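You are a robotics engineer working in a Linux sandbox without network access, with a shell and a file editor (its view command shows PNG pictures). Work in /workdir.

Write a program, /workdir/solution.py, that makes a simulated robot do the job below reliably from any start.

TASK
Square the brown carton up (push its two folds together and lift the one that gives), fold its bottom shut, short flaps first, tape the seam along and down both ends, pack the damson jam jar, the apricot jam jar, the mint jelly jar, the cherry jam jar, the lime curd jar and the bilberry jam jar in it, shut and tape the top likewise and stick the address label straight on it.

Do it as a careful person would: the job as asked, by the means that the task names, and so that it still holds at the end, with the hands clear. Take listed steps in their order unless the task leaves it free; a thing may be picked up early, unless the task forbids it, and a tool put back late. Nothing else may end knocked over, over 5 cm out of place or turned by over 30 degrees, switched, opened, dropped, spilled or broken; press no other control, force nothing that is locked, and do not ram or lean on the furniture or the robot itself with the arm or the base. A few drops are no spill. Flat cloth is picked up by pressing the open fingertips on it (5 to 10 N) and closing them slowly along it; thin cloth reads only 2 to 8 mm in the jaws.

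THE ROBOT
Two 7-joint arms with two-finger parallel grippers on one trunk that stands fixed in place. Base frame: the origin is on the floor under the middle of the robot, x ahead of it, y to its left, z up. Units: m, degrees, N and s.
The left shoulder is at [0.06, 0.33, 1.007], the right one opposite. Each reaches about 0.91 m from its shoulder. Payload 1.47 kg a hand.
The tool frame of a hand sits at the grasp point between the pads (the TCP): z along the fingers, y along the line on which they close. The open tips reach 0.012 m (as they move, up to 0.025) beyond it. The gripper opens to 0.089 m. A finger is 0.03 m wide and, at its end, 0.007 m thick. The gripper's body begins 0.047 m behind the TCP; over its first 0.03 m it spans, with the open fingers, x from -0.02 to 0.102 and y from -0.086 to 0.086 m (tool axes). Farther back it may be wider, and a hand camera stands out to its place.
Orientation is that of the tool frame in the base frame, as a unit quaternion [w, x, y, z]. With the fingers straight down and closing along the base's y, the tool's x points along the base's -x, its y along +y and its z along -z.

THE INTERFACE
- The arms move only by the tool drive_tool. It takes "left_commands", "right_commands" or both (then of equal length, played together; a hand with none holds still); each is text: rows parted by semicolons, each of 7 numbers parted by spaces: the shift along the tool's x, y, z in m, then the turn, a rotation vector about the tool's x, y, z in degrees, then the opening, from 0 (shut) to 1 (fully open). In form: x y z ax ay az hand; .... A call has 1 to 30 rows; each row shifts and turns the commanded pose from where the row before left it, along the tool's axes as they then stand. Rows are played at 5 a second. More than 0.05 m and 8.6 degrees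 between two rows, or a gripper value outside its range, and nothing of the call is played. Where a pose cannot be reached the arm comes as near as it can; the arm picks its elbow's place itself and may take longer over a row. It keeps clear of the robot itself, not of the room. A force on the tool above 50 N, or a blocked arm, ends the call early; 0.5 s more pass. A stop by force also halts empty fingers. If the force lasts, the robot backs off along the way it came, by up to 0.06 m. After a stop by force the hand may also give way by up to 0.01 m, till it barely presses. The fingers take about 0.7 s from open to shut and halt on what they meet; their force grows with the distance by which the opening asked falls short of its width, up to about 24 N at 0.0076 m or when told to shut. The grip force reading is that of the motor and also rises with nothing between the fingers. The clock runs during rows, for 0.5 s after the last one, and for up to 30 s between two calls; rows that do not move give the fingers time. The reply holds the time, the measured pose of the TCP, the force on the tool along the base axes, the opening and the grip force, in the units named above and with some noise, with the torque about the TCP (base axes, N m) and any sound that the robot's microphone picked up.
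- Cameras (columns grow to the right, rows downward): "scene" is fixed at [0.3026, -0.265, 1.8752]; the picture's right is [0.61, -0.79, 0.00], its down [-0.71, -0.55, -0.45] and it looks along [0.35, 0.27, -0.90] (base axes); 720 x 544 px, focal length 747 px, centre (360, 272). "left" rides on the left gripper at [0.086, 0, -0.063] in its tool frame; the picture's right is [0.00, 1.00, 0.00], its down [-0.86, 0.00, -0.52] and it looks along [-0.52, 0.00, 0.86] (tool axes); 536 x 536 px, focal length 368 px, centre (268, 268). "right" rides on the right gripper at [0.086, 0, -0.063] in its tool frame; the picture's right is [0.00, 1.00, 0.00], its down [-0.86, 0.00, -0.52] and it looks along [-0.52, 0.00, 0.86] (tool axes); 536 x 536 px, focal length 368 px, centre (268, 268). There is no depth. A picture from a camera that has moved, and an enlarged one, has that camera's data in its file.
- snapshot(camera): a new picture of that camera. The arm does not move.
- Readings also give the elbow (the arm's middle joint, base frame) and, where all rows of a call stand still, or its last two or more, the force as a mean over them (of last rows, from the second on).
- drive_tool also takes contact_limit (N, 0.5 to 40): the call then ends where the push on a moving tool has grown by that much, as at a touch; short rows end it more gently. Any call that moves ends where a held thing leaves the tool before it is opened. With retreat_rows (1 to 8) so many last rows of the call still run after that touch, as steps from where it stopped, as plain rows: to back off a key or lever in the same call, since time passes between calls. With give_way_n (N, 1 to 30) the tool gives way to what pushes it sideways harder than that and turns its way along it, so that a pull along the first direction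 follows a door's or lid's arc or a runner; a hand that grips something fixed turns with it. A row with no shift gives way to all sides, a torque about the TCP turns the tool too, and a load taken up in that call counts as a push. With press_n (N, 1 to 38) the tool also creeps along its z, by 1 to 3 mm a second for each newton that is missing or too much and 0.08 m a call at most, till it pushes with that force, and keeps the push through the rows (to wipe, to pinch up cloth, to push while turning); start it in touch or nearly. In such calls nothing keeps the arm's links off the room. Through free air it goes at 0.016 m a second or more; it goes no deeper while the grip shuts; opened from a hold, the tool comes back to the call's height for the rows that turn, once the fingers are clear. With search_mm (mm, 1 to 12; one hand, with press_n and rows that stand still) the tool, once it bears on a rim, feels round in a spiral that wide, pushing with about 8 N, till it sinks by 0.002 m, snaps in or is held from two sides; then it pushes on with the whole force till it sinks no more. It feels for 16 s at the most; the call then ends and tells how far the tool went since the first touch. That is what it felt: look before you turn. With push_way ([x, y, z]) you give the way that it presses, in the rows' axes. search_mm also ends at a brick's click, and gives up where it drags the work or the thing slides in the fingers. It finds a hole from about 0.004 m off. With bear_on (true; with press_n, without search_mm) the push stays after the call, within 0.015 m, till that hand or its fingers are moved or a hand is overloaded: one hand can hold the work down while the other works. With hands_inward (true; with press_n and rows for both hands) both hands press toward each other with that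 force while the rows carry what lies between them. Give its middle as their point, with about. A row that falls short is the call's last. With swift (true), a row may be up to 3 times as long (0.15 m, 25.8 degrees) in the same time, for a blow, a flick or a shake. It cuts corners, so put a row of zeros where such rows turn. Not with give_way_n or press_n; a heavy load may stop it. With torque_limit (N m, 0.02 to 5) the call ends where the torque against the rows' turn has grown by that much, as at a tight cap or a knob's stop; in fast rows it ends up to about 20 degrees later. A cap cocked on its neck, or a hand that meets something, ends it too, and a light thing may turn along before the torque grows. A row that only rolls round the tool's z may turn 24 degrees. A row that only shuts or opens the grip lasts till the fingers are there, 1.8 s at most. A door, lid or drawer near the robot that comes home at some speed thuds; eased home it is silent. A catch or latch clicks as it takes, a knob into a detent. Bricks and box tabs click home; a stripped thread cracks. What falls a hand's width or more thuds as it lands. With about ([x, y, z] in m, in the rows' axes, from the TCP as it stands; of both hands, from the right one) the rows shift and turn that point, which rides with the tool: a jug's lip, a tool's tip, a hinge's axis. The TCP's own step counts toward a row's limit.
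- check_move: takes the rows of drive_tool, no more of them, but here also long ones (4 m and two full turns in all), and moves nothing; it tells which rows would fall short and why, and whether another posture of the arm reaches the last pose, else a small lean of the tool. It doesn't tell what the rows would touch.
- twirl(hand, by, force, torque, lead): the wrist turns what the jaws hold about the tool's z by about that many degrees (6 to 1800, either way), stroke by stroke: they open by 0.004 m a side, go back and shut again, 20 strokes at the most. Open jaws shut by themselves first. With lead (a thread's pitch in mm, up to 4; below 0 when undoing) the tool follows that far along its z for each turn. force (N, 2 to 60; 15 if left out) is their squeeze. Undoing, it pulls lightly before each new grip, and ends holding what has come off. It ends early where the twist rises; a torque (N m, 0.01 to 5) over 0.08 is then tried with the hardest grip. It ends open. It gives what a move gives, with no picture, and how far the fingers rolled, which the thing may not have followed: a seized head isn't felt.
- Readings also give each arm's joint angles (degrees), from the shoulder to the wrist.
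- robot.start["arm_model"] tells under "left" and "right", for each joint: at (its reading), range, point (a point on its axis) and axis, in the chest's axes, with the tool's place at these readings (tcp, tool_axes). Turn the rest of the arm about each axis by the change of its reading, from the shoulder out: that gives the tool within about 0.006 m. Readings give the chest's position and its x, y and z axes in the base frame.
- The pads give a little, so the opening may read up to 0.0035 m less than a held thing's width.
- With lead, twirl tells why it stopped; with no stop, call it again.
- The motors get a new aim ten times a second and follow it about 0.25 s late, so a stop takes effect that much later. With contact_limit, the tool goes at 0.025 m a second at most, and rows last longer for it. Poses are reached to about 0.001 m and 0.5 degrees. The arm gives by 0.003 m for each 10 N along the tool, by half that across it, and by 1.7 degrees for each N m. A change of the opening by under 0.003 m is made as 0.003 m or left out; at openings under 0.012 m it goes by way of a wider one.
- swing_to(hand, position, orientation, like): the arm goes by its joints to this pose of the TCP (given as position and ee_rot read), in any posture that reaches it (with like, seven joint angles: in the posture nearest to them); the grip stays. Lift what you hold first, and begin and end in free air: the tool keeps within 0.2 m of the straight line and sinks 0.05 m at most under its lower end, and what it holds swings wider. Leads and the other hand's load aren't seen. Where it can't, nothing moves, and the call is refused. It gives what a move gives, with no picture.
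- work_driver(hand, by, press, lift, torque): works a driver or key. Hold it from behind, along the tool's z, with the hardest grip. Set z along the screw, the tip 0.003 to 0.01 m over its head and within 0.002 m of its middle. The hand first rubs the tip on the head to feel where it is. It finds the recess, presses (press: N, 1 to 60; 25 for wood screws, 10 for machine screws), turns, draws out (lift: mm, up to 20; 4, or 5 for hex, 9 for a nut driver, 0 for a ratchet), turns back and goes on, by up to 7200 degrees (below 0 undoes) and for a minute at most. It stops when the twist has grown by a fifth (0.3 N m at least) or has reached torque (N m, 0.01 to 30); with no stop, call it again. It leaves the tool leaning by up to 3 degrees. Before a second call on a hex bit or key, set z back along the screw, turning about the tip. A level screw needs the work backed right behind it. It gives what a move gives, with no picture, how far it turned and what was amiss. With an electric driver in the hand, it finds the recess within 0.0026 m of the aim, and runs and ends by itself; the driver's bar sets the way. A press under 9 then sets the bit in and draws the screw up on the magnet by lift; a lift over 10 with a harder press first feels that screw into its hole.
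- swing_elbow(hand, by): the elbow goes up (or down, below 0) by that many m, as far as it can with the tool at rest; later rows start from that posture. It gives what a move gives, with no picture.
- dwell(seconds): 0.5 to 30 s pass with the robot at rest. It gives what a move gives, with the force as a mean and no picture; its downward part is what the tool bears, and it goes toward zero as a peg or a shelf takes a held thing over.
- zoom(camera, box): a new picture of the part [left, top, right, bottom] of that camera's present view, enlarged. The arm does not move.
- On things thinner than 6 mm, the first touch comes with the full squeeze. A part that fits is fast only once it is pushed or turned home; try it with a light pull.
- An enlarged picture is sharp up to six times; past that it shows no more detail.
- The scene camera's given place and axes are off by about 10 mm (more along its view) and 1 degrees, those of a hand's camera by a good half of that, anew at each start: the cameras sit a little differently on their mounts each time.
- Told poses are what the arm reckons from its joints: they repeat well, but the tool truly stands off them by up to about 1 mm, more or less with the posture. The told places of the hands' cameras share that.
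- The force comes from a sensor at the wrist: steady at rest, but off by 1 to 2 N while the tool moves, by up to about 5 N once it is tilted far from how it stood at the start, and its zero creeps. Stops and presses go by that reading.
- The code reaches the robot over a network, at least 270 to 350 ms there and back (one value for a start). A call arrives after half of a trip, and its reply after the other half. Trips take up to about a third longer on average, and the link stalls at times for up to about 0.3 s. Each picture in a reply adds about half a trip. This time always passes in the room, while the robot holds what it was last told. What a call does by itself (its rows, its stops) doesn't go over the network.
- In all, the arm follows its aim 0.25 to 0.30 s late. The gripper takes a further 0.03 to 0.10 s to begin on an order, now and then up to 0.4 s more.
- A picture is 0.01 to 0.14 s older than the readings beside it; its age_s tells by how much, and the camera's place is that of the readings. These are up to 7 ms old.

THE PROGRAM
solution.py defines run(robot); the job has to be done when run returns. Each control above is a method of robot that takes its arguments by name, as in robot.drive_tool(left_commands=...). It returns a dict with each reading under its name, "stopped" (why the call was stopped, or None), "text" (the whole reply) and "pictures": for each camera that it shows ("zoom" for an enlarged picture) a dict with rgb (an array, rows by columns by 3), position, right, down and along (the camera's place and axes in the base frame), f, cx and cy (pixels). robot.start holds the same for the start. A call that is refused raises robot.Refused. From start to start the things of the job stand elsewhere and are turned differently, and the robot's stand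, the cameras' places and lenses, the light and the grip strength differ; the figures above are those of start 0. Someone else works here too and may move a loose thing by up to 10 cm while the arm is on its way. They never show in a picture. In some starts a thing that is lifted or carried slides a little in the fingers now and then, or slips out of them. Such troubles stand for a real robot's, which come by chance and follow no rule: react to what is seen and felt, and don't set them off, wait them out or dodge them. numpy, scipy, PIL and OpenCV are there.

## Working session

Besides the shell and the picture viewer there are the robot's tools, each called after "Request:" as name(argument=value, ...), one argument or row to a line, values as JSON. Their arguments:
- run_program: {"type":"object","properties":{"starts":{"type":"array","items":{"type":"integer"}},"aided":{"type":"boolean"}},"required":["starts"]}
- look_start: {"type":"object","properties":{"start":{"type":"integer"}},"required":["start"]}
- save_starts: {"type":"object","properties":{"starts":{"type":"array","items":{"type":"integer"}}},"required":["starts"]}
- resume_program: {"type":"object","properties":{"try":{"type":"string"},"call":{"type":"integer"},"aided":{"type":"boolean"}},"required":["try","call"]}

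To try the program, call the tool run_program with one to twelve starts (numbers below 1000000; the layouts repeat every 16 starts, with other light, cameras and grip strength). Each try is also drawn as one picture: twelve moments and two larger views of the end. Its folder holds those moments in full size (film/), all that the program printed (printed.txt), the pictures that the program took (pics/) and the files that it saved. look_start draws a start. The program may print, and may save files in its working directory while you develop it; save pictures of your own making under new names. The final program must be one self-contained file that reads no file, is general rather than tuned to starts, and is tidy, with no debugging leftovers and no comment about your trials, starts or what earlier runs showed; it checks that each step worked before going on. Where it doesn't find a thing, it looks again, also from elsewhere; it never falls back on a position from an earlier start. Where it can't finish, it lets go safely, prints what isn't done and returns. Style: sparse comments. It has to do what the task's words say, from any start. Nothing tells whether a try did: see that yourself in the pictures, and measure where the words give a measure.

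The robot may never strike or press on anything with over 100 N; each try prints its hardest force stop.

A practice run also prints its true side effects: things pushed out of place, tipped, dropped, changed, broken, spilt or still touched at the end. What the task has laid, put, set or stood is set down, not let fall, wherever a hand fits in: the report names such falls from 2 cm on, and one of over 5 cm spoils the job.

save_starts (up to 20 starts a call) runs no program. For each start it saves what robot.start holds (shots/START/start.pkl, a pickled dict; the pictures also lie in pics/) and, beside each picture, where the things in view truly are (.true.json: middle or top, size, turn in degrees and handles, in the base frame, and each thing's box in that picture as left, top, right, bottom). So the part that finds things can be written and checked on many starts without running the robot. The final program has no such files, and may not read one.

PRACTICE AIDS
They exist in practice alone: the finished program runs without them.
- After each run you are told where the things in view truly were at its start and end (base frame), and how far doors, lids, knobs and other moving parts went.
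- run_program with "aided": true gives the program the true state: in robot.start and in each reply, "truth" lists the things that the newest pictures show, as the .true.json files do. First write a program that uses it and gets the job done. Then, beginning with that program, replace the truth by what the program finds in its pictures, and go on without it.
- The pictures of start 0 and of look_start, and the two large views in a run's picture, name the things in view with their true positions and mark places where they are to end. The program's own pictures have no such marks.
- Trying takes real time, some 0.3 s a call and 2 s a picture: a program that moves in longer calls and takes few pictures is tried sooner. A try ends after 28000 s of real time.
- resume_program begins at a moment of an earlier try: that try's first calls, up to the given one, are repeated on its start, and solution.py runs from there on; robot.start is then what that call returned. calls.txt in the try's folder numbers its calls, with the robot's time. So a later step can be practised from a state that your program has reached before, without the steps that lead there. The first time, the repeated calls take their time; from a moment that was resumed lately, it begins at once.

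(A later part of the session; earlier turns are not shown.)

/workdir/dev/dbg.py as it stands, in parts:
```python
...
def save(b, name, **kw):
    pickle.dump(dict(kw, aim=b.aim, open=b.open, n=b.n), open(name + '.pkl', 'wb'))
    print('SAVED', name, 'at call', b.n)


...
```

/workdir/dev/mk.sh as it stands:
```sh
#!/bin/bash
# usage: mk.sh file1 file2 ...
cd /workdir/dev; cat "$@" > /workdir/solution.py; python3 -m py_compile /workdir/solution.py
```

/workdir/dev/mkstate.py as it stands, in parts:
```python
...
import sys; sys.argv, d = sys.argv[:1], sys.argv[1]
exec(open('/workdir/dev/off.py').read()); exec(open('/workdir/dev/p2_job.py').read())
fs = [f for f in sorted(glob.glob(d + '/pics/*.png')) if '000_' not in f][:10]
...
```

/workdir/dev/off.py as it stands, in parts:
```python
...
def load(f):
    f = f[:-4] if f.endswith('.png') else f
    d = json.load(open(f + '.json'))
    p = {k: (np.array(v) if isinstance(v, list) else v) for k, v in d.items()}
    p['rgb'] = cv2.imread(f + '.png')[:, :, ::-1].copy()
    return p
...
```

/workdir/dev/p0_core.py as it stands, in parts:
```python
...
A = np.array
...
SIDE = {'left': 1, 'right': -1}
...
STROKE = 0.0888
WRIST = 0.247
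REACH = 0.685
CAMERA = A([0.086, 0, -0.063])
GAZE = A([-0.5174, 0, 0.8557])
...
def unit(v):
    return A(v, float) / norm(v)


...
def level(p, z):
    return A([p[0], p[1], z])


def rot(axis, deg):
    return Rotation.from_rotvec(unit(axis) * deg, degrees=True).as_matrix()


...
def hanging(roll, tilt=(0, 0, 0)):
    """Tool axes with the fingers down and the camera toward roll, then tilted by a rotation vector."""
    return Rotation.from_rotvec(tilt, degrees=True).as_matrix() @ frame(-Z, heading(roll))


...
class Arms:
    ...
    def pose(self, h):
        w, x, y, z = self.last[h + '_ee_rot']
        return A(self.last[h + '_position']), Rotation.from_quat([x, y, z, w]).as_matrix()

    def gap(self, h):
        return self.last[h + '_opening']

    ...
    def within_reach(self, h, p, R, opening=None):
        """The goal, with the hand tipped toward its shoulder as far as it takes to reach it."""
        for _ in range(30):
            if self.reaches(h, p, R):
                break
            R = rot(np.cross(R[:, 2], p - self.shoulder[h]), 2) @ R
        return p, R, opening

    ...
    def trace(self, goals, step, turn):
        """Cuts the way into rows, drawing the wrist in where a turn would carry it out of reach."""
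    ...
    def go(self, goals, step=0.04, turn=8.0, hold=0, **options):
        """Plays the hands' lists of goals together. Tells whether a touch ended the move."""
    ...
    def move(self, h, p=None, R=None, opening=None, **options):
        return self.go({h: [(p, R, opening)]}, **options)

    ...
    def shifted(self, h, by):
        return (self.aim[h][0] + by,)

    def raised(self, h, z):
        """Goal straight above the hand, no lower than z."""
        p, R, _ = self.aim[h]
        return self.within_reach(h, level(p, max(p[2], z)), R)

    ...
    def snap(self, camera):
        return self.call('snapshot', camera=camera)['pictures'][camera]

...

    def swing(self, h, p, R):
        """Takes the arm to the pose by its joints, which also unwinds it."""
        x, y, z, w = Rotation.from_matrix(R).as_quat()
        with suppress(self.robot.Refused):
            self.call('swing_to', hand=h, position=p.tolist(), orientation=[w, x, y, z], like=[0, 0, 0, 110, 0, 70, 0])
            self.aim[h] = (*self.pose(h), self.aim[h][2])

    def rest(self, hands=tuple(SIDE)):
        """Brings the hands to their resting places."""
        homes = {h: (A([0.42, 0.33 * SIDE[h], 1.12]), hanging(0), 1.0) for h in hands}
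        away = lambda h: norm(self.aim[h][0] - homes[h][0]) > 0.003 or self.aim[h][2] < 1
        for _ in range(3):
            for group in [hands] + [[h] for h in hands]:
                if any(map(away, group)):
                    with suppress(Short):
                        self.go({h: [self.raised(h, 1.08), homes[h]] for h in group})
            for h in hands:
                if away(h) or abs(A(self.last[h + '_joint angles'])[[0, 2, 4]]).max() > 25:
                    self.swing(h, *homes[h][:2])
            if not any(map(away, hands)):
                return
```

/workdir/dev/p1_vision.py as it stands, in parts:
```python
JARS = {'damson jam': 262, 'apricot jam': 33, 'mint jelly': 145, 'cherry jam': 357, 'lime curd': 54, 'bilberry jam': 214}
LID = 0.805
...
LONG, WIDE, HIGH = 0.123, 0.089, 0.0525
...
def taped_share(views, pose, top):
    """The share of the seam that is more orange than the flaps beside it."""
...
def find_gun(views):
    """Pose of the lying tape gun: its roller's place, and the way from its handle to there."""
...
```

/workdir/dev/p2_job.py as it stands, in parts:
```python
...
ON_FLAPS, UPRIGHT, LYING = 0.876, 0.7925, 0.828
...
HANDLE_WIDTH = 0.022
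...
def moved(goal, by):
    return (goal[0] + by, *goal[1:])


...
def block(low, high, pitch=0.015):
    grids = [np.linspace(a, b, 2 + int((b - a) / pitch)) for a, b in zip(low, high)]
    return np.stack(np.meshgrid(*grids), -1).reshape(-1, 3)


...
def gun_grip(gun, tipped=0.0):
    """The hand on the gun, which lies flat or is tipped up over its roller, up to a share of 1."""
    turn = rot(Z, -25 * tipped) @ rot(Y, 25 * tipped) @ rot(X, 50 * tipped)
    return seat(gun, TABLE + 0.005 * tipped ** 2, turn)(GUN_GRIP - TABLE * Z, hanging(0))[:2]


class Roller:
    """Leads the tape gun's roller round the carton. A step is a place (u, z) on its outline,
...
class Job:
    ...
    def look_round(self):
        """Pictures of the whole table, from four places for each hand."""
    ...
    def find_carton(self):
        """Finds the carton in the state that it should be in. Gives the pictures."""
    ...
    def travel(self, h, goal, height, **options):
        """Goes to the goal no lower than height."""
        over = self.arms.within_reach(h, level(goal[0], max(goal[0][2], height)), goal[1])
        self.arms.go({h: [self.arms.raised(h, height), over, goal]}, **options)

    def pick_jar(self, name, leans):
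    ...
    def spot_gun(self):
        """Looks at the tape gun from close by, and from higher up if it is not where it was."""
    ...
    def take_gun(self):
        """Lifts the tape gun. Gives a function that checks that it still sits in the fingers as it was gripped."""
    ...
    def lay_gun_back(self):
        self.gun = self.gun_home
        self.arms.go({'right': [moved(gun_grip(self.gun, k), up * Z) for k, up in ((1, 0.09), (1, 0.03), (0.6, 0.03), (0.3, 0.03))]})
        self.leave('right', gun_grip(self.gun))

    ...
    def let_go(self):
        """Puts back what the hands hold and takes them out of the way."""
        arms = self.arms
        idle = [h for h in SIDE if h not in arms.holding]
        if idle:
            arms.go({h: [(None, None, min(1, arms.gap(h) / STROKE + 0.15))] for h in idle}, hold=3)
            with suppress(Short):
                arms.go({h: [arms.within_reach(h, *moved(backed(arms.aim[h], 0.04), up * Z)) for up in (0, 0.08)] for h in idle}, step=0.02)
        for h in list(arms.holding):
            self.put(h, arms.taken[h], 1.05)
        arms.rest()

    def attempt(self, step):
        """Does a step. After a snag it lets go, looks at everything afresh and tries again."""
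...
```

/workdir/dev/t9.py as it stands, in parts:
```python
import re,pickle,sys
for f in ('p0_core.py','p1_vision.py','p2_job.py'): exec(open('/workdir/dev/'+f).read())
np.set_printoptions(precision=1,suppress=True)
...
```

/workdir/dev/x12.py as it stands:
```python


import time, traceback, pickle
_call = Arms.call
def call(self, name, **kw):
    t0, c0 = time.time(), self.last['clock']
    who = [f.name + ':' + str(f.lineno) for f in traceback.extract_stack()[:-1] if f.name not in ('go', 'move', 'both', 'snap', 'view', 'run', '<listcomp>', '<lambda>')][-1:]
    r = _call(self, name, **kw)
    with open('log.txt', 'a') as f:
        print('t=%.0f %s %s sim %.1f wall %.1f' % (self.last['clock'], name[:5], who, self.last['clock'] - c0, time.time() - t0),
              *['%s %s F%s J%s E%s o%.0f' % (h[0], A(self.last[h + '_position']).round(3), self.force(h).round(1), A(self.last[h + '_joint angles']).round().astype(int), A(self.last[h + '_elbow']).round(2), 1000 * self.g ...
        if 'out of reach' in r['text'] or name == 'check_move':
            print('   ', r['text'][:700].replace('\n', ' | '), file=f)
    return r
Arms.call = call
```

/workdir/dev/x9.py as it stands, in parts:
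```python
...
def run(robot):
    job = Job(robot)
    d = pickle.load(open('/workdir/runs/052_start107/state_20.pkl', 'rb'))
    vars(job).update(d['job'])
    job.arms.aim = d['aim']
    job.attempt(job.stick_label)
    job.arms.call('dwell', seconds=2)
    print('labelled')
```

```bash
cd /workdir/dev; python3 - <<'EOF'
s = open('p0_core.py').read()
old = '''    def rest(self, hands=tuple(SIDE)):
'''
new = '''    def insist(self, h, way, lead=(), **options):
        """Plays the lead and the way. If the arm's posture bars them, it swings into another one, high above the way's start."""
        try:
            self.go({h: [*lead, *way]}, **options)
        except Short:
            with suppress(Short):
                self.move(h, *self.raised(h, HIGH_UP))
            self.swing(h, *self.within_reach(h, level(way[0][0], HIGH_UP), way[0][1])[:2])
            self.go({h: way}, **options)

    def rest(self, hands=tuple(SIDE)):
'''
assert s.count(old) == 1
s = s.replace(old, new)
old = "REACH = 0.685\n"
assert s.count(old) == 1
s = s.replace(old, old + "HIGH_UP = 1.1\n")
open('p0_core.py', 'w').write(s)

s = open('p2_job.py').read()
for old, new in [
 ("        self.arms.go({h: [self.arms.raised(h, height), over, goal]}, **options)\n",
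  "        self.arms.insist(h, [over, goal], [self.arms.raised(h, height)], **options)\n"),
 ("        self.arms.go({'right': [moved(gun_grip(self.gun, k), up * Z) for k, up in ((1, 0.09), (1, 0.03), (0.6, 0.03), (0.3, 0.03))]})\n",
  "        self.arms.insist('right', [moved(gun_grip(self.gun, k), up * Z) for k, up in ((1, 0.09), (1, 0.03), (0.6, 0.03), (0.3, 0.03))])\n"),
 ("        idle = [h for h in SIDE if h not in arms.holding]\n",
  "        idle = [h for h in SIDE if h not in arms.holding and arms.aim[h][0][2] < HIGH_UP]\n"),
]:
    assert s.count(old) == 1, old
    s = s.replace(old, new)
open('p2_job.py', 'w').write(s)
EOF
cat > x13.py <<'EOF'

def run(robot):
    job = Job(robot)
    arms = job.arms
    vars(job).update(mounts={"left": A([8e-05, -0.00241, -0.00311, 0.00288, -0.00229, 0.00194]), "right": A([0.00055, 0.00354, -0.00053, -0.00041, 0.00325, -0.00543])},
        gun=A([0.7685, -0.4325, -0.25]), label=A([0.5595, 0.4223, 16.4687]), card=A([[0.8353, -0.216, 0.74], [0.9168, 0.188, 0.74]]), work=A([0.555, 0.01, -15]),
        spots=block([0.459, -0.626, LID], [0.8, 0.626, LID], 0.012)[::2], carton=A([0.556, 0.01, -15]), height=UPRIGHT, state='shut')
    job.packed = {name: A([0.556, 0.01, 0.813]) for name in JARS}
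    arms.aim['right'] = (*arms.aim['right'][:2], (HANDLE_WIDTH - 0.016) / STROKE)
    arms.holding['right'] = HANDLE_WIDTH
    job.gun_home = job.gun
    job.lay_gun_back()
    arms.move('left', *arms.shifted('left', 0.1 * Z))
    arms.rest()
    print('taped', taped_share(job.find_carton(), job.carton, job.height + HIGH))
    job.spot_gun()
    print(job.gun)
EOF
./mk.sh p0_core.py p1_vision.py p2_job.py x12.py x13.py
```

```text
(no output)
```

Request:
resume_program(
  try="070_start140",
  call=519,
)

```text
start 140: the program crashed; ended at 1248 s after 4 calls; force stops 0; side effects: jam carton back top is still touched; parcel gun is still touched; picture: runs/072_start140/film.png
truly, at the start (base frame, m): damson jam jar middle [0.608, 0.275, 0.772], turned -130.0 degrees; brown carton inside top [0.621, 0.073, 0.828], turned -89.0 degrees; apricot jam jar middle [0.443, 0.223, 0.772], turned 60.0 degrees; mint jelly jar middle [0.73, 0.318, 0.772], turned -174.0 degrees; cherry jam jar middle [0.529, -0.245, 0.772], turned 107.0 degrees; lime curd jar middle [0.609, -0.259, 0.772], turned -66.0 degrees; bilberry jam jar middle [0.759, -0.239, 0.772], turned 138.0 degrees; address label middle [0.56, 0.422, 0.816], turned -74.0 degrees; brown carton back bottom flap middle [0.573, -0.098, 0.752], turned to 0.0 degrees (shut 90.0, open 0.0); brown carton left bottom flap middle [0.575, 0.107, 0.749], turned to 0.0 degrees (shut 90.0, open 0.0); brown carton front bottom flap middle [0.571, 0.072, 0.742], turned to 0.0 degrees (shut 90.0, open 0.0); brown carton back wall middle [0.667, -0.097, 0.752], turned to 178.0 degrees (shut 90.0, open 0.0); brown carton left wall middle [0.665, 0.108, 0.749], turned to 2.0 degrees (shut 90.0,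 open 0.0); label feeder middle [0.585, 0.429, 0.777], turned -74.0 degrees; brown carton back top flap middle [0.761, -0.095, 0.752], turned to 0.0 degrees (shut 90.0, open 0.0)
truly, at the end (base frame, m): brown carton middle [0.534, -0.074, 0.792], turned 165.0 degrees; address label middle [0.56, 0.422, 0.816], turned -74.0 degrees; brown carton back top flap middle [0.567, 0.052, 0.843], turned to 90.3 degrees (shut 90.0, open 0.0); brown carton front top flap middle [0.545, -0.033, 0.843], turned to 90.2 degrees (shut 90.0, open 0.0); brown carton left top flap middle [0.632, -0.01, 0.839], turned to 90.0 degrees (shut 90.0, open 0.0); red tape gun middle [0.674, -0.373, 0.965], turned -24.0 degrees; brown carton right top flap middle [0.48, 0.03, 0.839], turned to 90.0 degrees (shut 90.0, open 0.0); brown carton back wall middle [0.578, 0.094, 0.792], turned to 90.1 degrees (shut 90.0, open 0.0); brown carton left wall middle [0.674, -0.021, 0.792], turned to 89.9 degrees (shut 90.0, open 0.0); brown carton right wall middle [0.438, 0.041, 0.792], turned to 89.9 degrees (shut 90.0, open 0.0); leaflet middle [0.965, -0.035, 0.873], turned -102.0 degrees; label feeder middle [0.585, 0.429, 0.777], turned -74.0 degrees
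truly, parts that move: brown carton back bottom flap turns from 90 (shut) to 0 (open) degrees: 0 at the start, 0 to 0 on the way, 0 at the end; brown carton left bottom flap turns from 90 (shut) to 0 (open) degrees: 0 at the start, 0 to 0 on the way, 0 at the end; brown carton front bottom flap turns from 90 (shut) to 0 (open) degrees: 0 at the start, 0 to 0 on the way, 0 at the end; brown carton back wall turns from 90 (shut) to 0 (open) degrees: 178 at the start, 90.1 to 178 on the way, 90.1 at the end; brown carton left wall turns from 90 (shut) to 0 (open) degrees: 2 at the start, 2 to 89.9 on the way, 89.9 at the end; brown carton back top flap turns from 90 (shut) to 0 (open) degrees: 0 at the start, 0 to 90.3 on the way, 90.3 at the end; brown carton front top flap turns from 90 (shut) to 0 (open) degrees: 90.2 at the start, 90.2 to 90.2 on the way, 90.2 at the end; brown carton left top flap turns from 90 (shut) to 0 (open) degrees: 90 at the start, 90 to 90 on the way, 90 at the end
Traceback (most recent call last):
  File "solution.py", line 277, in insist
    self.go({h: [*lead, *way]}, **options)
    ~~~~~~~^^^^^^^^^^^^^^^^^^^^^^^^^^^^^^^
  File "solution.py", line 210, in go
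    raise Short('a hand did not reach its goal')
<run_path>.Short: a hand did not reach its goal

During handling of the above exception, another exception occurred:

Traceback (most recent call last):
  File "solution.py", line 1677, in run
    job.lay_gun_back()
    ~~~~~~~~~~~~~~~~^^
  File "solution.py", line 1509, in lay_gun_back
    self.arms.insist('right', [moved(gun_grip(self.gun, k), up * Z) for k, up in ((1, 0.09), (1, 0.03), (0.6, 0.03), (0.3, 0.03))])
    ~~~~~~~~~~~~~~~~^^^^^^^^^^^^^^^^^^^^^^^^^^^^^^^^^^^^^^^^^^^^^^^^^^^^^^^^^^^^^^^^^^^^^^^^^^^^^^^^^^^^^^^^^^^^^^^^^^^^^^^^^^^^^^^
  File "solution.py", line 282, in insist
    self.go({h: way}, **options)
    ~~~~~~~^^^^^^^^^^^^^^^^^^^^^
  File "solution.py", line 210, in go
    raise Short('a hand did not reach its goal')
<run_path>.Short: a hand did not reach its goal
```

```bash
cd /workdir; cut -c1-900 runs/072_start140/log.txt; cat runs/072_start140/calls.txt | tail -5
```

```text
t=1245 drive ['insist:277'] sim 2.1 wall 7.2 r [ 0.608 -0.352  0.959] F[ 0.3  1.1 -4.7] J[ -33   84  103   27  140  -96 -143] E[ 0.33 -0.45  1.05] o22 None
    clock: 1244.8 | left_position: [0.5801, 0.0146, 0.8722] | left_ee_rot: [-0.238, -0.581, 0.756, -0.186] | left_wrist_force: [-2.3, 1.8, 10.2] | left_torque: [-0.05, 0.13, -0.04] | left_opening: 0.0457 | left_grip_force: 3.4 | left_joint angles: [23.7, 30.5, -3.9, 96.4, 44.8, 58.2, -110.7] | left_elbow: [0.2389, 0.255, 1.2329] | right_position: [0.6085, -0.3524, 0.9592] | right_ee_rot: [-0.479, 0.833, -0.261, -0.087] | right_wrist_force: [0.3, 1.1, -4.7] | right_torque: [0.08, 0.41, 0.01] | right_opening: 0.022 | right_grip_force: 27.8 | right_joint angles: [-33.3, 84.4, 102.8, 26.6, 139.7, -95.5, -143.1] | right_elbow: [0.331, -0.4469, 1.047] | right hand out of reach,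 approached as far as the arm can: row 6 (row 6: joint 6 a
t=1246 drive ['insist:280'] sim 1.4 wall 4.1 r [ 0.606 -0.351  0.982] F[ 0.1  0.7 -4.5] J[ -35   82  102   31  142  -94 -140] E[ 0.32 -0.45  1.06] o22 None
    clock: 1246.2 | left_position: [0.5801, 0.0145, 0.8722] | left_ee_rot: [-0.237, -0.581, 0.756, -0.185] | left_wrist_force: [-2.5, 1.8, 10.6] | left_torque: [-0.05, 0.15, -0.01] | left_opening: 0.0457 | left_grip_force: 3.0 | left_joint angles: [23.7, 30.5, -3.9, 96.4, 44.8, 58.2, -110.7] | left_elbow: [0.2389, 0.255, 1.2329] | right_position: [0.6063, -0.351, 0.9818] | right_ee_rot: [-0.477, 0.834, -0.264, -0.083] | right_wrist_force: [0.1, 0.7, -4.5] | right_torque: [0.08, 0.4, -0.03] | right_opening: 0.022 | right_grip_force: 28.0 | right_joint angles: [-35.4, 81.9, 101.5, 30.6, 142.2, -94.3, -140.1] | right_elbow: [0.325, -0.4549, 1.0592] | right hand out of reach, approached as far as the arm can: row 1 (row 1: joint 6 a
t=1248 drive ['insist:282'] sim 1.3 wall 3.7 r [ 0.606 -0.353  0.979] F[ 0.2  1.  -4.4] J[ -33   82  100   26  143  -96 -142] E[ 0.33 -0.44  1.06] o22 None
    clock: 1247.5 | left_position: [0.5802, 0.0145, 0.8722] | left_ee_rot: [-0.237, -0.581, 0.756, -0.185] | left_wrist_force: [-2.7, 2.1, 10.8] | left_torque: [-0.07, 0.14, -0.02] | left_opening: 0.0457 | left_grip_force: 3.1 | left_joint angles: [23.7, 30.5, -3.9, 96.4, 44.8, 58.2, -110.6] | left_elbow: [0.2389, 0.255, 1.2329] | right_position: [0.6064, -0.3529, 0.9793] | right_ee_rot: [-0.475, 0.835, -0.265, -0.085] | right_wrist_force: [0.2, 1.0, -4.4] | right_torque: [0.06, 0.41, -0.02] | right_opening: 0.022 | right_grip_force: 28.2 | right_joint angles: [-33.3, 81.5, 99.5, 26.1, 143.4, -95.8, -141.9] | right_elbow: [0.33, -0.445, 1.0589] | right hand out of reach, approached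 as far as the arm can: row 1 (row 1: joint 6 at
518 1238.2 s drive_tool
519 1242.7 s drive_tool
520 1244.8 s drive_tool
521 1246.2 s drive_tool
522 1247.5 s drive_tool
```

```bash
cd /workdir/dev; cat > x14.py <<'EOF'

def run(robot):
    job = Job(robot)
    arms = job.arms
    arms.aim['right'] = (*arms.aim['right'][:2], (HANDLE_WIDTH - 0.016) / STROKE)
    arms.holding['right'] = HANDLE_WIDTH
    gun = A([0.7685, -0.4325, -0.25])
    way = [moved(gun_grip(gun, k), up * Z) for k, up in ((1, 0.09), (1, 0.03), (0.6, 0.03), (0.3, 0.03))]
    with suppress(Short):
        arms.go({'right': way})
    def sw(name, p, R, like):
        x, y, z, w = Rotation.from_matrix(R).as_quat()
        try:
            arms.call('swing_to', hand='right', position=p.tolist(), orientation=[w, x, y, z], **({'like': like} if like else {}))
            print(name, 'OK', arms.last['right_joint angles'], arms.gap('right'))
            return True
        except robot.Refused as e:
            print(name, 'refused:', str(e)[:260])
    N = [0, 0, 0, 110, 0, 70, 0]
    tries = [('over', *arms.within_reach('right', level(way[0][0], 1.1), way[0][1])[:2], N),
             ('same', *way[0][:2], N),
             ('near tipped', A([0.5, -0.35, 1.1]), way[0][1], N),
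             ('home', A([0.42, -0.33, 1.12]), hanging(0), N),
             ('over nolike', *arms.within_reach('right', level(way[0][0], 1.1), way[0][1])[:2], None),
             ('same nolike', *way[0][:2], None)]
    for t in tries:
        if sw(*t):
            break
EOF
./mk.sh p0_core.py p1_vision.py p2_job.py x12.py x14.py
```

```text
(no output)
```

Request:
resume_program(
  try="070_start140",
  call=519,
)

```text
start 140: the program ran to its end; ended at 1247 s after 7 calls; force stops 0; side effects: jam carton back top is still touched; parcel gun is still touched; picture: runs/073_start140/film.png
truly, at the start (base frame, m): damson jam jar middle [0.608, 0.275, 0.772], turned -130.0 degrees; brown carton inside top [0.621, 0.073, 0.828], turned -89.0 degrees; apricot jam jar middle [0.443, 0.223, 0.772], turned 60.0 degrees; mint jelly jar middle [0.73, 0.318, 0.772], turned -174.0 degrees; cherry jam jar middle [0.529, -0.245, 0.772], turned 107.0 degrees; lime curd jar middle [0.609, -0.259, 0.772], turned -66.0 degrees; bilberry jam jar middle [0.759, -0.239, 0.772], turned 138.0 degrees; address label middle [0.56, 0.422, 0.816], turned -74.0 degrees; brown carton back bottom flap middle [0.573, -0.098, 0.752], turned to 0.0 degrees (shut 90.0, open 0.0); brown carton left bottom flap middle [0.575, 0.107, 0.749], turned to 0.0 degrees (shut 90.0, open 0.0); brown carton front bottom flap middle [0.571, 0.072, 0.742], turned to 0.0 degrees (shut 90.0, open 0.0); brown carton back wall middle [0.667, -0.097, 0.752], turned to 178.0 degrees (shut 90.0, open 0.0); brown carton left wall middle [0.665, 0.108, 0.749], turned to 2.0 degrees (shut 90.0, open 0.0); label feeder middle [0.585, 0.429, 0.777], turned -74.0 degrees; brown carton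 back top flap middle [0.761, -0.095, 0.752], turned to 0.0 degrees (shut 90.0, open 0.0)
truly, at the end (base frame, m): brown carton middle [0.534, -0.074, 0.792], turned 165.0 degrees; address label middle [0.56, 0.422, 0.816], turned -74.0 degrees; brown carton back top flap middle [0.567, 0.052, 0.843], turned to 90.3 degrees (shut 90.0, open 0.0); brown carton front top flap middle [0.545, -0.033, 0.843], turned to 90.2 degrees (shut 90.0, open 0.0); brown carton left top flap middle [0.632, -0.01, 0.839], turned to 90.0 degrees (shut 90.0, open 0.0); red tape gun middle [0.671, -0.369, 0.946], turned -23.0 degrees; brown carton right top flap middle [0.48, 0.03, 0.839], turned to 90.0 degrees (shut 90.0, open 0.0); brown carton back wall middle [0.578, 0.094, 0.792], turned to 90.1 degrees (shut 90.0, open 0.0); brown carton left wall middle [0.674, -0.021, 0.792], turned to 89.9 degrees (shut 90.0, open 0.0); brown carton right wall middle [0.438, 0.041, 0.792], turned to 89.9 degrees (shut 90.0, open 0.0); leaflet middle [0.965, -0.035, 0.873], turned -102.0 degrees; label feeder middle [0.585, 0.429, 0.777], turned -74.0 degrees
truly, parts that move: brown carton back bottom flap turns from 90 (shut) to 0 (open) degrees: 0 at the start, 0 to 0 on the way, 0 at the end; brown carton left bottom flap turns from 90 (shut) to 0 (open) degrees: 0 at the start, 0 to 0 on the way, 0 at the end; brown carton front bottom flap turns from 90 (shut) to 0 (open) degrees: 0 at the start, 0 to 0 on the way, 0 at the end; brown carton back wall turns from 90 (shut) to 0 (open) degrees: 178 at the start, 90.1 to 178 on the way, 90.1 at the end; brown carton left wall turns from 90 (shut) to 0 (open) degrees: 2 at the start, 2 to 89.9 on the way, 89.9 at the end; brown carton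 back top flap turns from 90 (shut) to 0 (open) degrees: 0 at the start, 0 to 90.3 on the way, 90.3 at the end; brown carton front top flap turns from 90 (shut) to 0 (open) degrees: 90.2 at the start, 90.2 to 90.2 on the way, 90.2 at the end; brown carton left top flap turns from 90 (shut) to 0 (open) degrees: 90 at the start, 90 to 90 on the way, 90 at the end
over refused: it found no way there; nothing moved
same refused: it found no way there; nothing moved
near tipped refused: it found no way there; nothing moved
home refused: it found no way there; nothing moved
over nolike refused: it found no way there; nothing moved
same nolike refused: it found no way there; nothing moved
```

```bash
cd /workdir; sed -n 448,490p runs/070_start140/calls.txt | tr '\n' ';'; echo; grep -c swing runs/070_start1*/calls.txt; python3 - <<'EOF'
import pickle,glob
d=pickle.load(open(glob.glob('/workdir/shots/*/start.pkl')[0],'rb'))
print(str(d['arm_model']['right'])[:1500])
EOF
cat dev/kin.py | head -60; cat runs/070_start140/pics/543_right.json | head -c 900
```

```text
448 1082.4 s drive_tool;449 1082.8 s snapshot;450 1083.2 s snapshot;451 1091.3 s drive_tool;452 1093.7 s drive_tool;453 1094.0 s snapshot;454 1096.2 s drive_tool;455 1097.4 s drive_tool;456 1100.5 s drive_tool;457 1102.8 s drive_tool;458 1103.1 s snapshot;459 1107.7 s drive_tool;460 1109.1 s drive_tool;461 1110.9 s drive_tool;462 1113.0 s drive_tool;463 1116.2 s drive_tool;464 1120.0 s drive_tool;465 1120.3 s snapshot;466 1120.8 s snapshot;467 1124.5 s drive_tool;468 1124.8 s snapshot;469 1125.3 s snapshot;470 1128.9 s drive_tool;471 1129.2 s snapshot;472 1129.8 s snapshot;473 1133.5 s drive_tool;474 1133.8 s snapshot;475 1134.3 s snapshot;476 1138.4 s drive_tool;477 1140.4 s swing_to;478 1142.1 s swing_to;479 1146.7 s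 drive_tool;480 1147.0 s snapshot;481 1147.5 s snapshot;482 1155.1 s drive_tool;483 1158.6 s drive_tool;484 1158.9 s snapshot;485 1161.1 s drive_tool;486 1162.5 s drive_tool;487 1165.6 s drive_tool;488 1167.8 s drive_tool;489 1168.1 s snapshot;490 1172.8 s drive_tool;
runs/070_start140/calls.txt:25
runs/070_start141/calls.txt:18
runs/070_start142/calls.txt:18
runs/070_start143/calls.txt:20
runs/070_start144/calls.txt:20
runs/070_start145/calls.txt:21
runs/070_start146/calls.txt:19
runs/070_start147/calls.txt:17
runs/070_start148/calls.txt:21
runs/070_start149/calls.txt:20
runs/070_start150/calls.txt:17
runs/070_start151/calls.txt:17
{'at': [73.3, -44.98, -38.59, 119.89, -26.46, 97.18, -139.68], 'range': [[-175.0, 175.0], [-116.0, 118.0], [-175.0, 175.0], [-3.0, 181.0], [-175.0, 175.0], [-95.0, 178.0], [-175.0, 175.0]], 'point': [[0.06, -0.33, 0.0], [0.06, -0.33, 0.0], [0.0005, -0.5284, 0.2073], [0.0402, -0.51, 0.2363], [0.315, -0.3224, 0.3484], [0.315, -0.3224, 0.3484], [0.3732, -0.2732, 0.2516]], 'axis': [[0.0, 0.0, 1.0], [-0.9578, 0.2874, 0.0], [-0.2031, -0.677, 0.7074], [-0.6219, 0.6472, 0.4409], [0.757, 0.6411, 0.1265], [-0.6462, 0.7632, -0.0011], [0.0018, 0.0001, -1.0]], 'slides': [False, False, False, False, False, False, False], 'tcp': [0.3735, -0.2732, 0.1018], 'tool_axes': [[-1.0, 0.001, -0.0018], [0.001, 1.0, 0.0001], [0.0018, 0.0001, -1.0]]}
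import numpy as np, pickle
from scipy.spatial.transform import Rotation as Rot
d=pickle.load(open('/workdir/shots/0/start.pkl','rb'))
for h in ['left','right']:
    m=d['arm_model'][h]
    pts=np.array(m['point']);ax=np.array(m['axis']);at=np.radians(m['at'])
    R=np.eye(3);t=np.zeros(3)
    print(h)
    for i in range(7):
        p=R@pts[i]+t;a=R@ax[i]
        print(np.round(p,4),np.round(a,3))
        Q=Rot.from_rotvec(a*-at[i]).as_matrix()
        R=Q@R;t=Q@(t-p)+p
    print(np.round(R@m['tcp']+t,4),np.round(R@np.array(m['tool_axes']).T,3), np.round(R@np.array(m['tool_axes']),3))
{"position": [0.7278, -0.3381, 1.1005], "right": [-0.2973, -0.9545, 0.0225], "down": [-0.9471, 0.2918, -0.134], "along": [0.1213, -0.0612, -0.9907], "f": 368.4, "cx": 268.0, "cy": 268.0, "age_s": 0.049}
```

```bash
cd /workdir/dev; python3 - <<'EOF'
s = open('x14.py').read()
s = s.replace("    N = [0, 0, 0, 110, 0, 70, 0]\n", """    N = [0, 0, 0, 110, 0, 70, 0]
    h = 'right'
    p, R = arms.pose(h)
    wrist = p - WRIST * R[:, 2]
    along = unit(wrist - arms.last[h + '_elbow'])
    axis = np.cross(R[:, 2], along)
    angle = np.degrees(np.arccos(R[:, 2] @ along))
    print(wrist.round(3), along.round(2), angle)
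    with suppress(Short):
        arms.go({h: [(wrist + WRIST * S[:, 2], S) for S in (rot(axis, a) @ R for a in np.linspace(0, angle, 13)[1:])]})
    print('straight', arms.pose(h)[0].round(3), arms.last['right_joint angles'])
""")
open('x14.py', 'w').write(s)
EOF
./mk.sh p0_core.py p1_vision.py p2_job.py x12.py x14.py
```

```text
(no output)
```

Request:
resume_program(
  try="070_start140",
  call=519,
)

```text
start 140: the program ran to its end; ended at 1257 s after 3 calls; force stops 0; side effects: jam carton back top is still touched; parcel gun is still touched; picture: runs/074_start140/film.png
truly, at the start (base frame, m): damson jam jar middle [0.608, 0.275, 0.772], turned -130.0 degrees; brown carton inside top [0.621, 0.073, 0.828], turned -89.0 degrees; apricot jam jar middle [0.443, 0.223, 0.772], turned 60.0 degrees; mint jelly jar middle [0.73, 0.318, 0.772], turned -174.0 degrees; cherry jam jar middle [0.529, -0.245, 0.772], turned 107.0 degrees; lime curd jar middle [0.609, -0.259, 0.772], turned -66.0 degrees; bilberry jam jar middle [0.759, -0.239, 0.772], turned 138.0 degrees; address label middle [0.56, 0.422, 0.816], turned -74.0 degrees; brown carton back bottom flap middle [0.573, -0.098, 0.752], turned to 0.0 degrees (shut 90.0, open 0.0); brown carton left bottom flap middle [0.575, 0.107, 0.749], turned to 0.0 degrees (shut 90.0, open 0.0); brown carton front bottom flap middle [0.571, 0.072, 0.742], turned to 0.0 degrees (shut 90.0, open 0.0); brown carton back wall middle [0.667, -0.097, 0.752], turned to 178.0 degrees (shut 90.0, open 0.0); brown carton left wall middle [0.665, 0.108, 0.749], turned to 2.0 degrees (shut 90.0, open 0.0); label feeder middle [0.585, 0.429, 0.777], turned -74.0 degrees; brown carton back top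 flap middle [0.761, -0.095, 0.752], turned to 0.0 degrees (shut 90.0, open 0.0)
truly, at the end (base frame, m): brown carton middle [0.534, -0.074, 0.792], turned 165.0 degrees; address label middle [0.56, 0.422, 0.816], turned -74.0 degrees; brown carton back top flap middle [0.567, 0.052, 0.843], turned to 90.3 degrees (shut 90.0, open 0.0); brown carton front top flap middle [0.545, -0.033, 0.843], turned to 90.2 degrees (shut 90.0, open 0.0); brown carton left top flap middle [0.632, -0.01, 0.839], turned to 90.0 degrees (shut 90.0, open 0.0); red tape gun middle [0.68, -0.379, 1.081], turned -24.0 degrees; brown carton right top flap middle [0.48, 0.03, 0.839], turned to 90.0 degrees (shut 90.0, open 0.0); brown carton back wall middle [0.578, 0.094, 0.792], turned to 90.1 degrees (shut 90.0, open 0.0); brown carton left wall middle [0.674, -0.021, 0.792], turned to 89.9 degrees (shut 90.0, open 0.0); brown carton right wall middle [0.438, 0.041, 0.792], turned to 89.9 degrees (shut 90.0, open 0.0); leaflet middle [0.965, -0.035, 0.873], turned -102.0 degrees; label feeder middle [0.585, 0.429, 0.777], turned -74.0 degrees
truly, parts that move: brown carton back bottom flap turns from 90 (shut) to 0 (open) degrees: 0 at the start, 0 to 0 on the way, 0 at the end; brown carton left bottom flap turns from 90 (shut) to 0 (open) degrees: 0 at the start, 0 to 0 on the way, 0 at the end; brown carton front bottom flap turns from 90 (shut) to 0 (open) degrees: 0 at the start, 0 to 0 on the way, 0 at the end; brown carton back wall turns from 90 (shut) to 0 (open) degrees: 178 at the start, 90.1 to 178 on the way, 90.1 at the end; brown carton left wall turns from 90 (shut) to 0 (open) degrees: 2 at the start, 2 to 89.9 on the way, 89.9 at the end; brown carton back top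 flap turns from 90 (shut) to 0 (open) degrees: 0 at the start, 0 to 90.3 on the way, 90.3 at the end; brown carton front top flap turns from 90 (shut) to 0 (open) degrees: 90.2 at the start, 90.2 to 90.2 on the way, 90.2 at the end; brown carton left top flap turns from 90 (shut) to 0 (open) degrees: 90 at the start, 90 to 90 on the way, 90 at the end
[ 0.58  -0.56   1.088] [ 0.93 -0.34  0.17] 105.8853409603648
straight [ 0.809 -0.645  1.13 ] [-45.2, 107.2, 138.9, 78.3, 2.7, -41.4, -52.5]
over OK [-42.5, 24.6, 24.9, 79.1, 42.6, 93.0, 15.6] 0.022
```

```bash
cd /workdir/dev; python3 - <<'EOF'
s = open('p0_core.py').read()
i, j = s.index("    def swing(self, h, p, R):"), s.index("    def insist(")
s = s[:i] + '''    def straighten(self, h):
        """Turns the hand about its wrist into line with the forearm."""
        p, R = self.pose(h)
        wrist = p - WRIST * R[:, 2]
        forearm = unit(wrist - self.last[h + '_elbow'])
        angles = np.linspace(0, np.degrees(np.arccos(R[:, 2] @ forearm)), 13)[1:]
        turned = [rot(np.cross(R[:, 2], forearm), angle) @ R for angle in angles]
        with suppress(Short):
            self.go({h: [(wrist + WRIST * S[:, 2], S) for S in turned]})

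    def swing(self, h, p, R):
        """Takes the arm to the pose by its joints, which also unwinds it. A wrist that is bent backward may have to be straightened first."""
        x, y, z, w = Rotation.from_matrix(R).as_quat()
        for again in range(3):
            if again and self.last[h + '_joint angles'][5] < -10:
                self.straighten(h)
            with suppress(self.robot.Refused):
                self.call('swing_to', hand=h, position=p.tolist(), orientation=[w, x, y, z], like=[0, 0, 0, 110, 0, 70, 0])
                self.aim[h] = (*self.pose(h), self.aim[h][2])
                return

''' + s[j:]
open('p0_core.py', 'w').write(s)
s = open('x13.py').read()
s += "    job.attempt(job.stick_label)\n"
open('x13.py', 'w').write(s)
EOF
sed -i "s/r\['text'\]\[:700\]/r['text'][r['text'].find('out of reach') - 12:][:200]/" x12.py
./mk.sh p0_core.py p1_vision.py p2_job.py x12.py x13.py
```

```text
(no output)
```

Request:
resume_program(
  try="070_start140",
  call=519,
)

```text
start 140: the program ran to its end; ended at 1354 s after 46 calls; force stops 0; side effects: none; picture: runs/075_start140/film.png
truly, at the start (base frame, m): damson jam jar middle [0.608, 0.275, 0.772], turned -130.0 degrees; brown carton inside top [0.621, 0.073, 0.828], turned -89.0 degrees; apricot jam jar middle [0.443, 0.223, 0.772], turned 60.0 degrees; mint jelly jar middle [0.73, 0.318, 0.772], turned -174.0 degrees; cherry jam jar middle [0.529, -0.245, 0.772], turned 107.0 degrees; lime curd jar middle [0.609, -0.259, 0.772], turned -66.0 degrees; bilberry jam jar middle [0.759, -0.239, 0.772], turned 138.0 degrees; address label middle [0.56, 0.422, 0.816], turned -74.0 degrees; brown carton back bottom flap middle [0.573, -0.098, 0.752], turned to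 0.0 degrees (shut 90.0, open 0.0); brown carton left bottom flap middle [0.575, 0.107, 0.749], turned to 0.0 degrees (shut 90.0, open 0.0); brown carton front bottom flap middle [0.571, 0.072, 0.742], turned to 0.0 degrees (shut 90.0, open 0.0); brown carton back wall middle [0.667, -0.097, 0.752], turned to 178.0 degrees (shut 90.0, open 0.0); brown carton left wall middle [0.665, 0.108, 0.749], turned to 2.0 degrees (shut 90.0, open 0.0); label feeder middle [0.585, 0.429, 0.777], turned -74.0 degrees; brown carton back top flap middle [0.761, -0.095, 0.752], turned to 0.0 degrees (shut 90.0, open 0.0)
truly, at the end (base frame, m): brown carton middle [0.534, -0.074, 0.792], turned 165.0 degrees; address label middle [0.551, 0.054, 0.845], turned -104.0 degrees; brown carton back top flap middle [0.567, 0.052, 0.843], turned to 90.1 degrees (shut 90.0, open 0.0); brown carton right top flap middle [0.48, 0.029, 0.839], turned to 89.8 degrees (shut 90.0, open 0.0); brown carton front top flap middle [0.545, -0.033, 0.843], turned to 90.1 degrees (shut 90.0, open 0.0); brown carton left top flap middle [0.632, -0.01, 0.839], turned to 89.8 degrees (shut 90.0, open 0.0); brown carton right wall middle [0.438, 0.04, 0.792], turned to 89.9 degrees (shut 90.0, open 0.0); brown carton back wall middle [0.578, 0.094, 0.792], turned to 90.1 degrees (shut 90.0, open 0.0); brown carton left wall middle [0.674, -0.021, 0.792], turned to 89.9 degrees (shut 90.0, open 0.0); label feeder middle [0.585, 0.429, 0.777], turned -74.0 degrees
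truly, parts that move: brown carton back bottom flap turns from 90 (shut) to 0 (open) degrees: 0 at the start, 0 to 0 on the way, 0 at the end; brown carton left bottom flap turns from 90 (shut) to 0 (open) degrees: 0 at the start, 0 to 0 on the way, 0 at the end; brown carton front bottom flap turns from 90 (shut) to 0 (open) degrees: 0 at the start, 0 to 0 on the way, 0 at the end; brown carton back wall turns from 90 (shut) to 0 (open) degrees: 178 at the start, 90.1 to 178 on the way, 90.1 at the end; brown carton left wall turns from 90 (shut) to 0 (open) degrees: 2 at the start, 2 to 89.9 on the way, 89.9 at the end; brown carton back top flap turns from 90 (shut) to 0 (open) degrees: 0 at the start, 0 to 90.3 on the way, 90.1 at the end; brown carton front top flap turns from 90 (shut) to 0 (open) degrees: 90.2 at the start, 90.1 to 90.2 on the way, 90.1 at the end; brown carton left top flap turns from 90 (shut) to 0 (open) degrees: 90 at the start, 89.8 to 90 on the way, 89.8 at the end
taped 1.0
[ 0.77163977 -0.43473876 -0.5       ]
```

```bash
cd /workdir; cut -c1-200 runs/075_start140/log.txt | head -16; cp dev/p0_core.py dev/p0_core.v10; cp dev/p2_job.py dev/p2_job.v10
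```

```text
t=1245 drive ['insist:291'] sim 2.2 wall 5.7 r [ 0.608 -0.352  0.959] F[ 0.   0.9 -4.2] J[ -36   86  108   33  136  -94 -140] E[ 0.32 -0.46  1.04] o22 None
     | right hand out of reach, approached as far as the arm can: row 6 (row 6: joint 6 at its end (1 is at the shoulder); short by 0.015 m and 5.0 degrees) | right joints allow a turn about the tool'
t=1247 drive ['insist:294'] sim 1.7 wall 4.4 r [ 0.606 -0.352  0.982] F[ 0.2  0.7 -4.2] J[ -34   82  101   28  143  -95 -141] E[ 0.33 -0.45  1.06] o22 None
     | right hand out of reach, approached as far as the arm can: row 1 (row 1: joint 6 at its end (1 is at the shoulder); short by 0.012 m and 0.0 degrees) | right joints allow a turn about the tool'
t=1253 drive ['straighten:275'] sim 6.2 wall 15.7 r [ 0.8   -0.656  1.16 ] F[ 0.9  1.1 -4.7] J[-42 105 143  76  -1 -43 -53] E[ 0.3  -0.51  0.97] o22 None
t=1258 swing ['swing:284'] sim 4.9 wall 21.7 r [ 0.618 -0.364  1.1  ] F[ 0.5  0.8 -4.5] J[-42  25  25  79  43  93  15] E[ 0.2  -0.42  1.25] o22 None
t=1261 drive ['insist:296'] sim 3.5 wall 10.4 r [ 0.578 -0.384  0.833] F[ 0.   0.7 -4.4] J[-25  26  16 107   9  57  -7] E[ 0.22 -0.39  1.25] o22 None
t=1263 drive ['set_down:1209'] sim 1.4 wall 6.5 r [ 0.567 -0.401  0.799] F[ 0.7  0.6 -4.1] J[-18  22  11 119  -7  40  -3] E[ 0.21 -0.37  1.26] o22 None
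t=1265 drive ['set_down:1210'] sim 2.7 wall 9.3 r [ 0.567 -0.4    0.765] F[ 0.5  0.7 -2.9] J[-18  26  10 119  -8  35  -2] E[ 0.23 -0.38  1.25] o22 stopped in row 8 (right hand):
t=1267 drive ['release:265'] sim 1.9 wall 3.8 r [ 0.567 -0.4    0.765] F[ 0.5  0.8 -0.1] J[-18  26  10 119  -8  35  -2] E[ 0.23 -0.38  1.25] o36 None
t=1269 drive ['leave:1222'] sim 1.4 wall 3.9 r [ 0.566 -0.4    0.869] F[ 0.4  0.9 -0.3] J[-19  14  12 116  -4  50  -5] E[ 0.18 -0.36  1.28] o36 None
t=1270 drive ['<module>:74'] sim 1.6 wall 2.6 l [0.581 0.015 0.972] F[-0.1  0.4 -0.9] J[  23   24   -4   90   40   68 -102] E[0.22 0.27 1.25] o45 None
t=1275 drive ['rest:306'] sim 4.9 wall 5.4 l [0.42  0.331 1.119] F[ 0.2 -0.1 -0.6] J[ 14 -22 -11 114  -4  88   4] E[0.   0.35 1.3 ] o89 r [ 0.42 -0.33  1.12] F[ 0.7  0.6 -0.2] J[-16 -23  12 114   5  8
t=1279 drive ['look_at_carton:1018'] sim 3.9 wall 4.1 l [0.453 0.219 0.99 ] F[ 0.1  1.3 -1.4] J[  63  -58  -68  159   43   21 -109] E[-0.    0.56  1.18] o89 r [ 0.451 -0.199  0.992] F[ 0.5  0.9 -0.2] 
t=1279 snaps ['look_at_carton:1019'] sim 0.0 wall 1.6 None
t=1279 snaps ['look_at_carton:1019'] sim 0.0 wall 1.6 None
```

View /workdir/runs/075_start140/film.png

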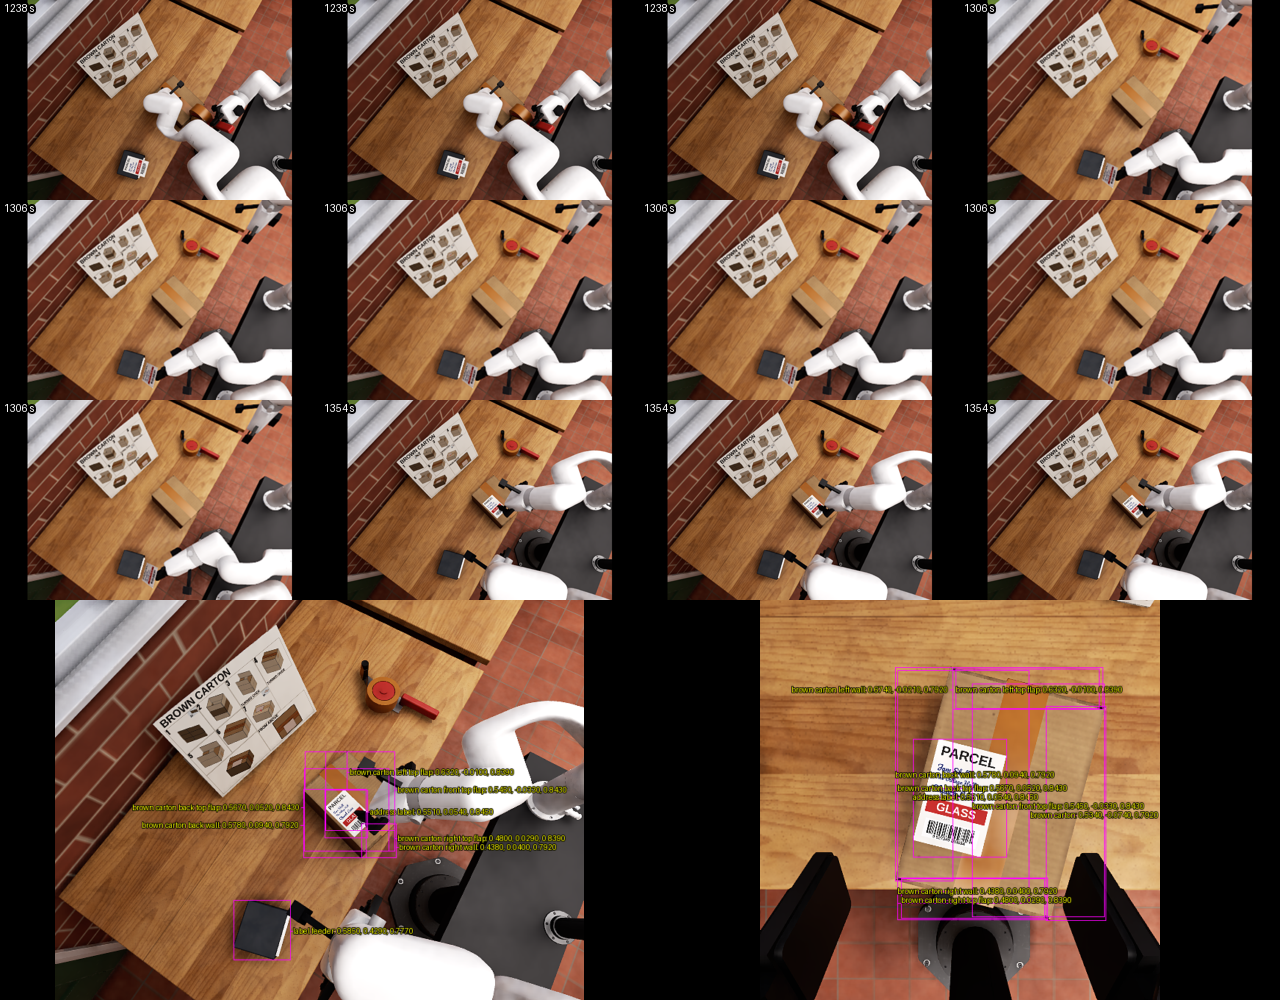

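```bash
cd /workdir/dev; python3 - <<'EOF'
s = open('p0_core.py').read()
i, j = s.index("    def swing(self, h, p, R):"), s.index("    def insist(")
s = s[:i] + '''    def swing(self, h, p, R):
        """Takes the arm to the pose by its joints, which also unwinds it."""
        x, y, z, w = Rotation.from_matrix(R).as_quat()
        for _ in range(3):
            try:
                self.call('swing_to', hand=h, position=p.tolist(), orientation=[w, x, y, z], like=[0, 0, 0, 110, 0, 70, 0])
                self.aim[h] = (*self.pose(h), self.aim[h][2])
                return
            except self.robot.Refused:
                # From a wrist that is bent backward, a swing may only be found once it is straight.
                if self.last[h + '_joint angles'][5] > -10:
                    return
                self.straighten(h)

''' + s[j:]
open('p0_core.py', 'w').write(s)
EOF
cp p0_core.py p0_core.v10
cat > x15.py <<'EOF'

def run(robot):
    from PIL import Image
    job = Job(robot)
    arms = job.arms
    job.attempt(job.survey)
    rng = np.random.default_rng(int(1e5 * abs(job.gun[1])))
    print('home', job.gun.round(2), end='; ')
    def back():
        roller = Roller(arms, job.work, UPRIGHT)
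        check = job.take_gun()
        try:
            arms.move('right', *roller.beside, hold=1)
            check()
        finally:
            if 'right' in arms.holding:
                job.lay_gun_back()
    global ROUNDS
    ROUNDS = 2
    for k in range(4):
        try:
            roller = Roller(arms, job.work, UPRIGHT)
            job.take_gun()
            share = rng.uniform(0, 1)
            way = arms.trace({'right': [roller.beside]}, 0.04, 8)['right']
            n = 1 + int(share * (len(way) - 1))
            arms.holding.pop('right')
            arms.go({'right': way[1:n] + [(p, R, 0.55) for p, R, _ in (way[n:] + way[-1:] * 3)[:4]]})
            job.let_go()
            Image.fromarray(np.uint8(arms.snap('scene')['rgb'])).save('drop_%d.png' % k)
            views = job.look_round()
            seen = find_gun(views)
            print('| drop %.1f' % share, None if seen is None else seen.round(2), end=' ')
            if seen is not None:
                job.gun = seen
            job.attempt(back)
            print('ok', end=' ')
        except Snag as e:
            print('FAIL', e)
            return
EOF
./mk.sh p0_core.py p1_vision.py p2_job.py x12.py x15.py
```

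```text
(no output)
```

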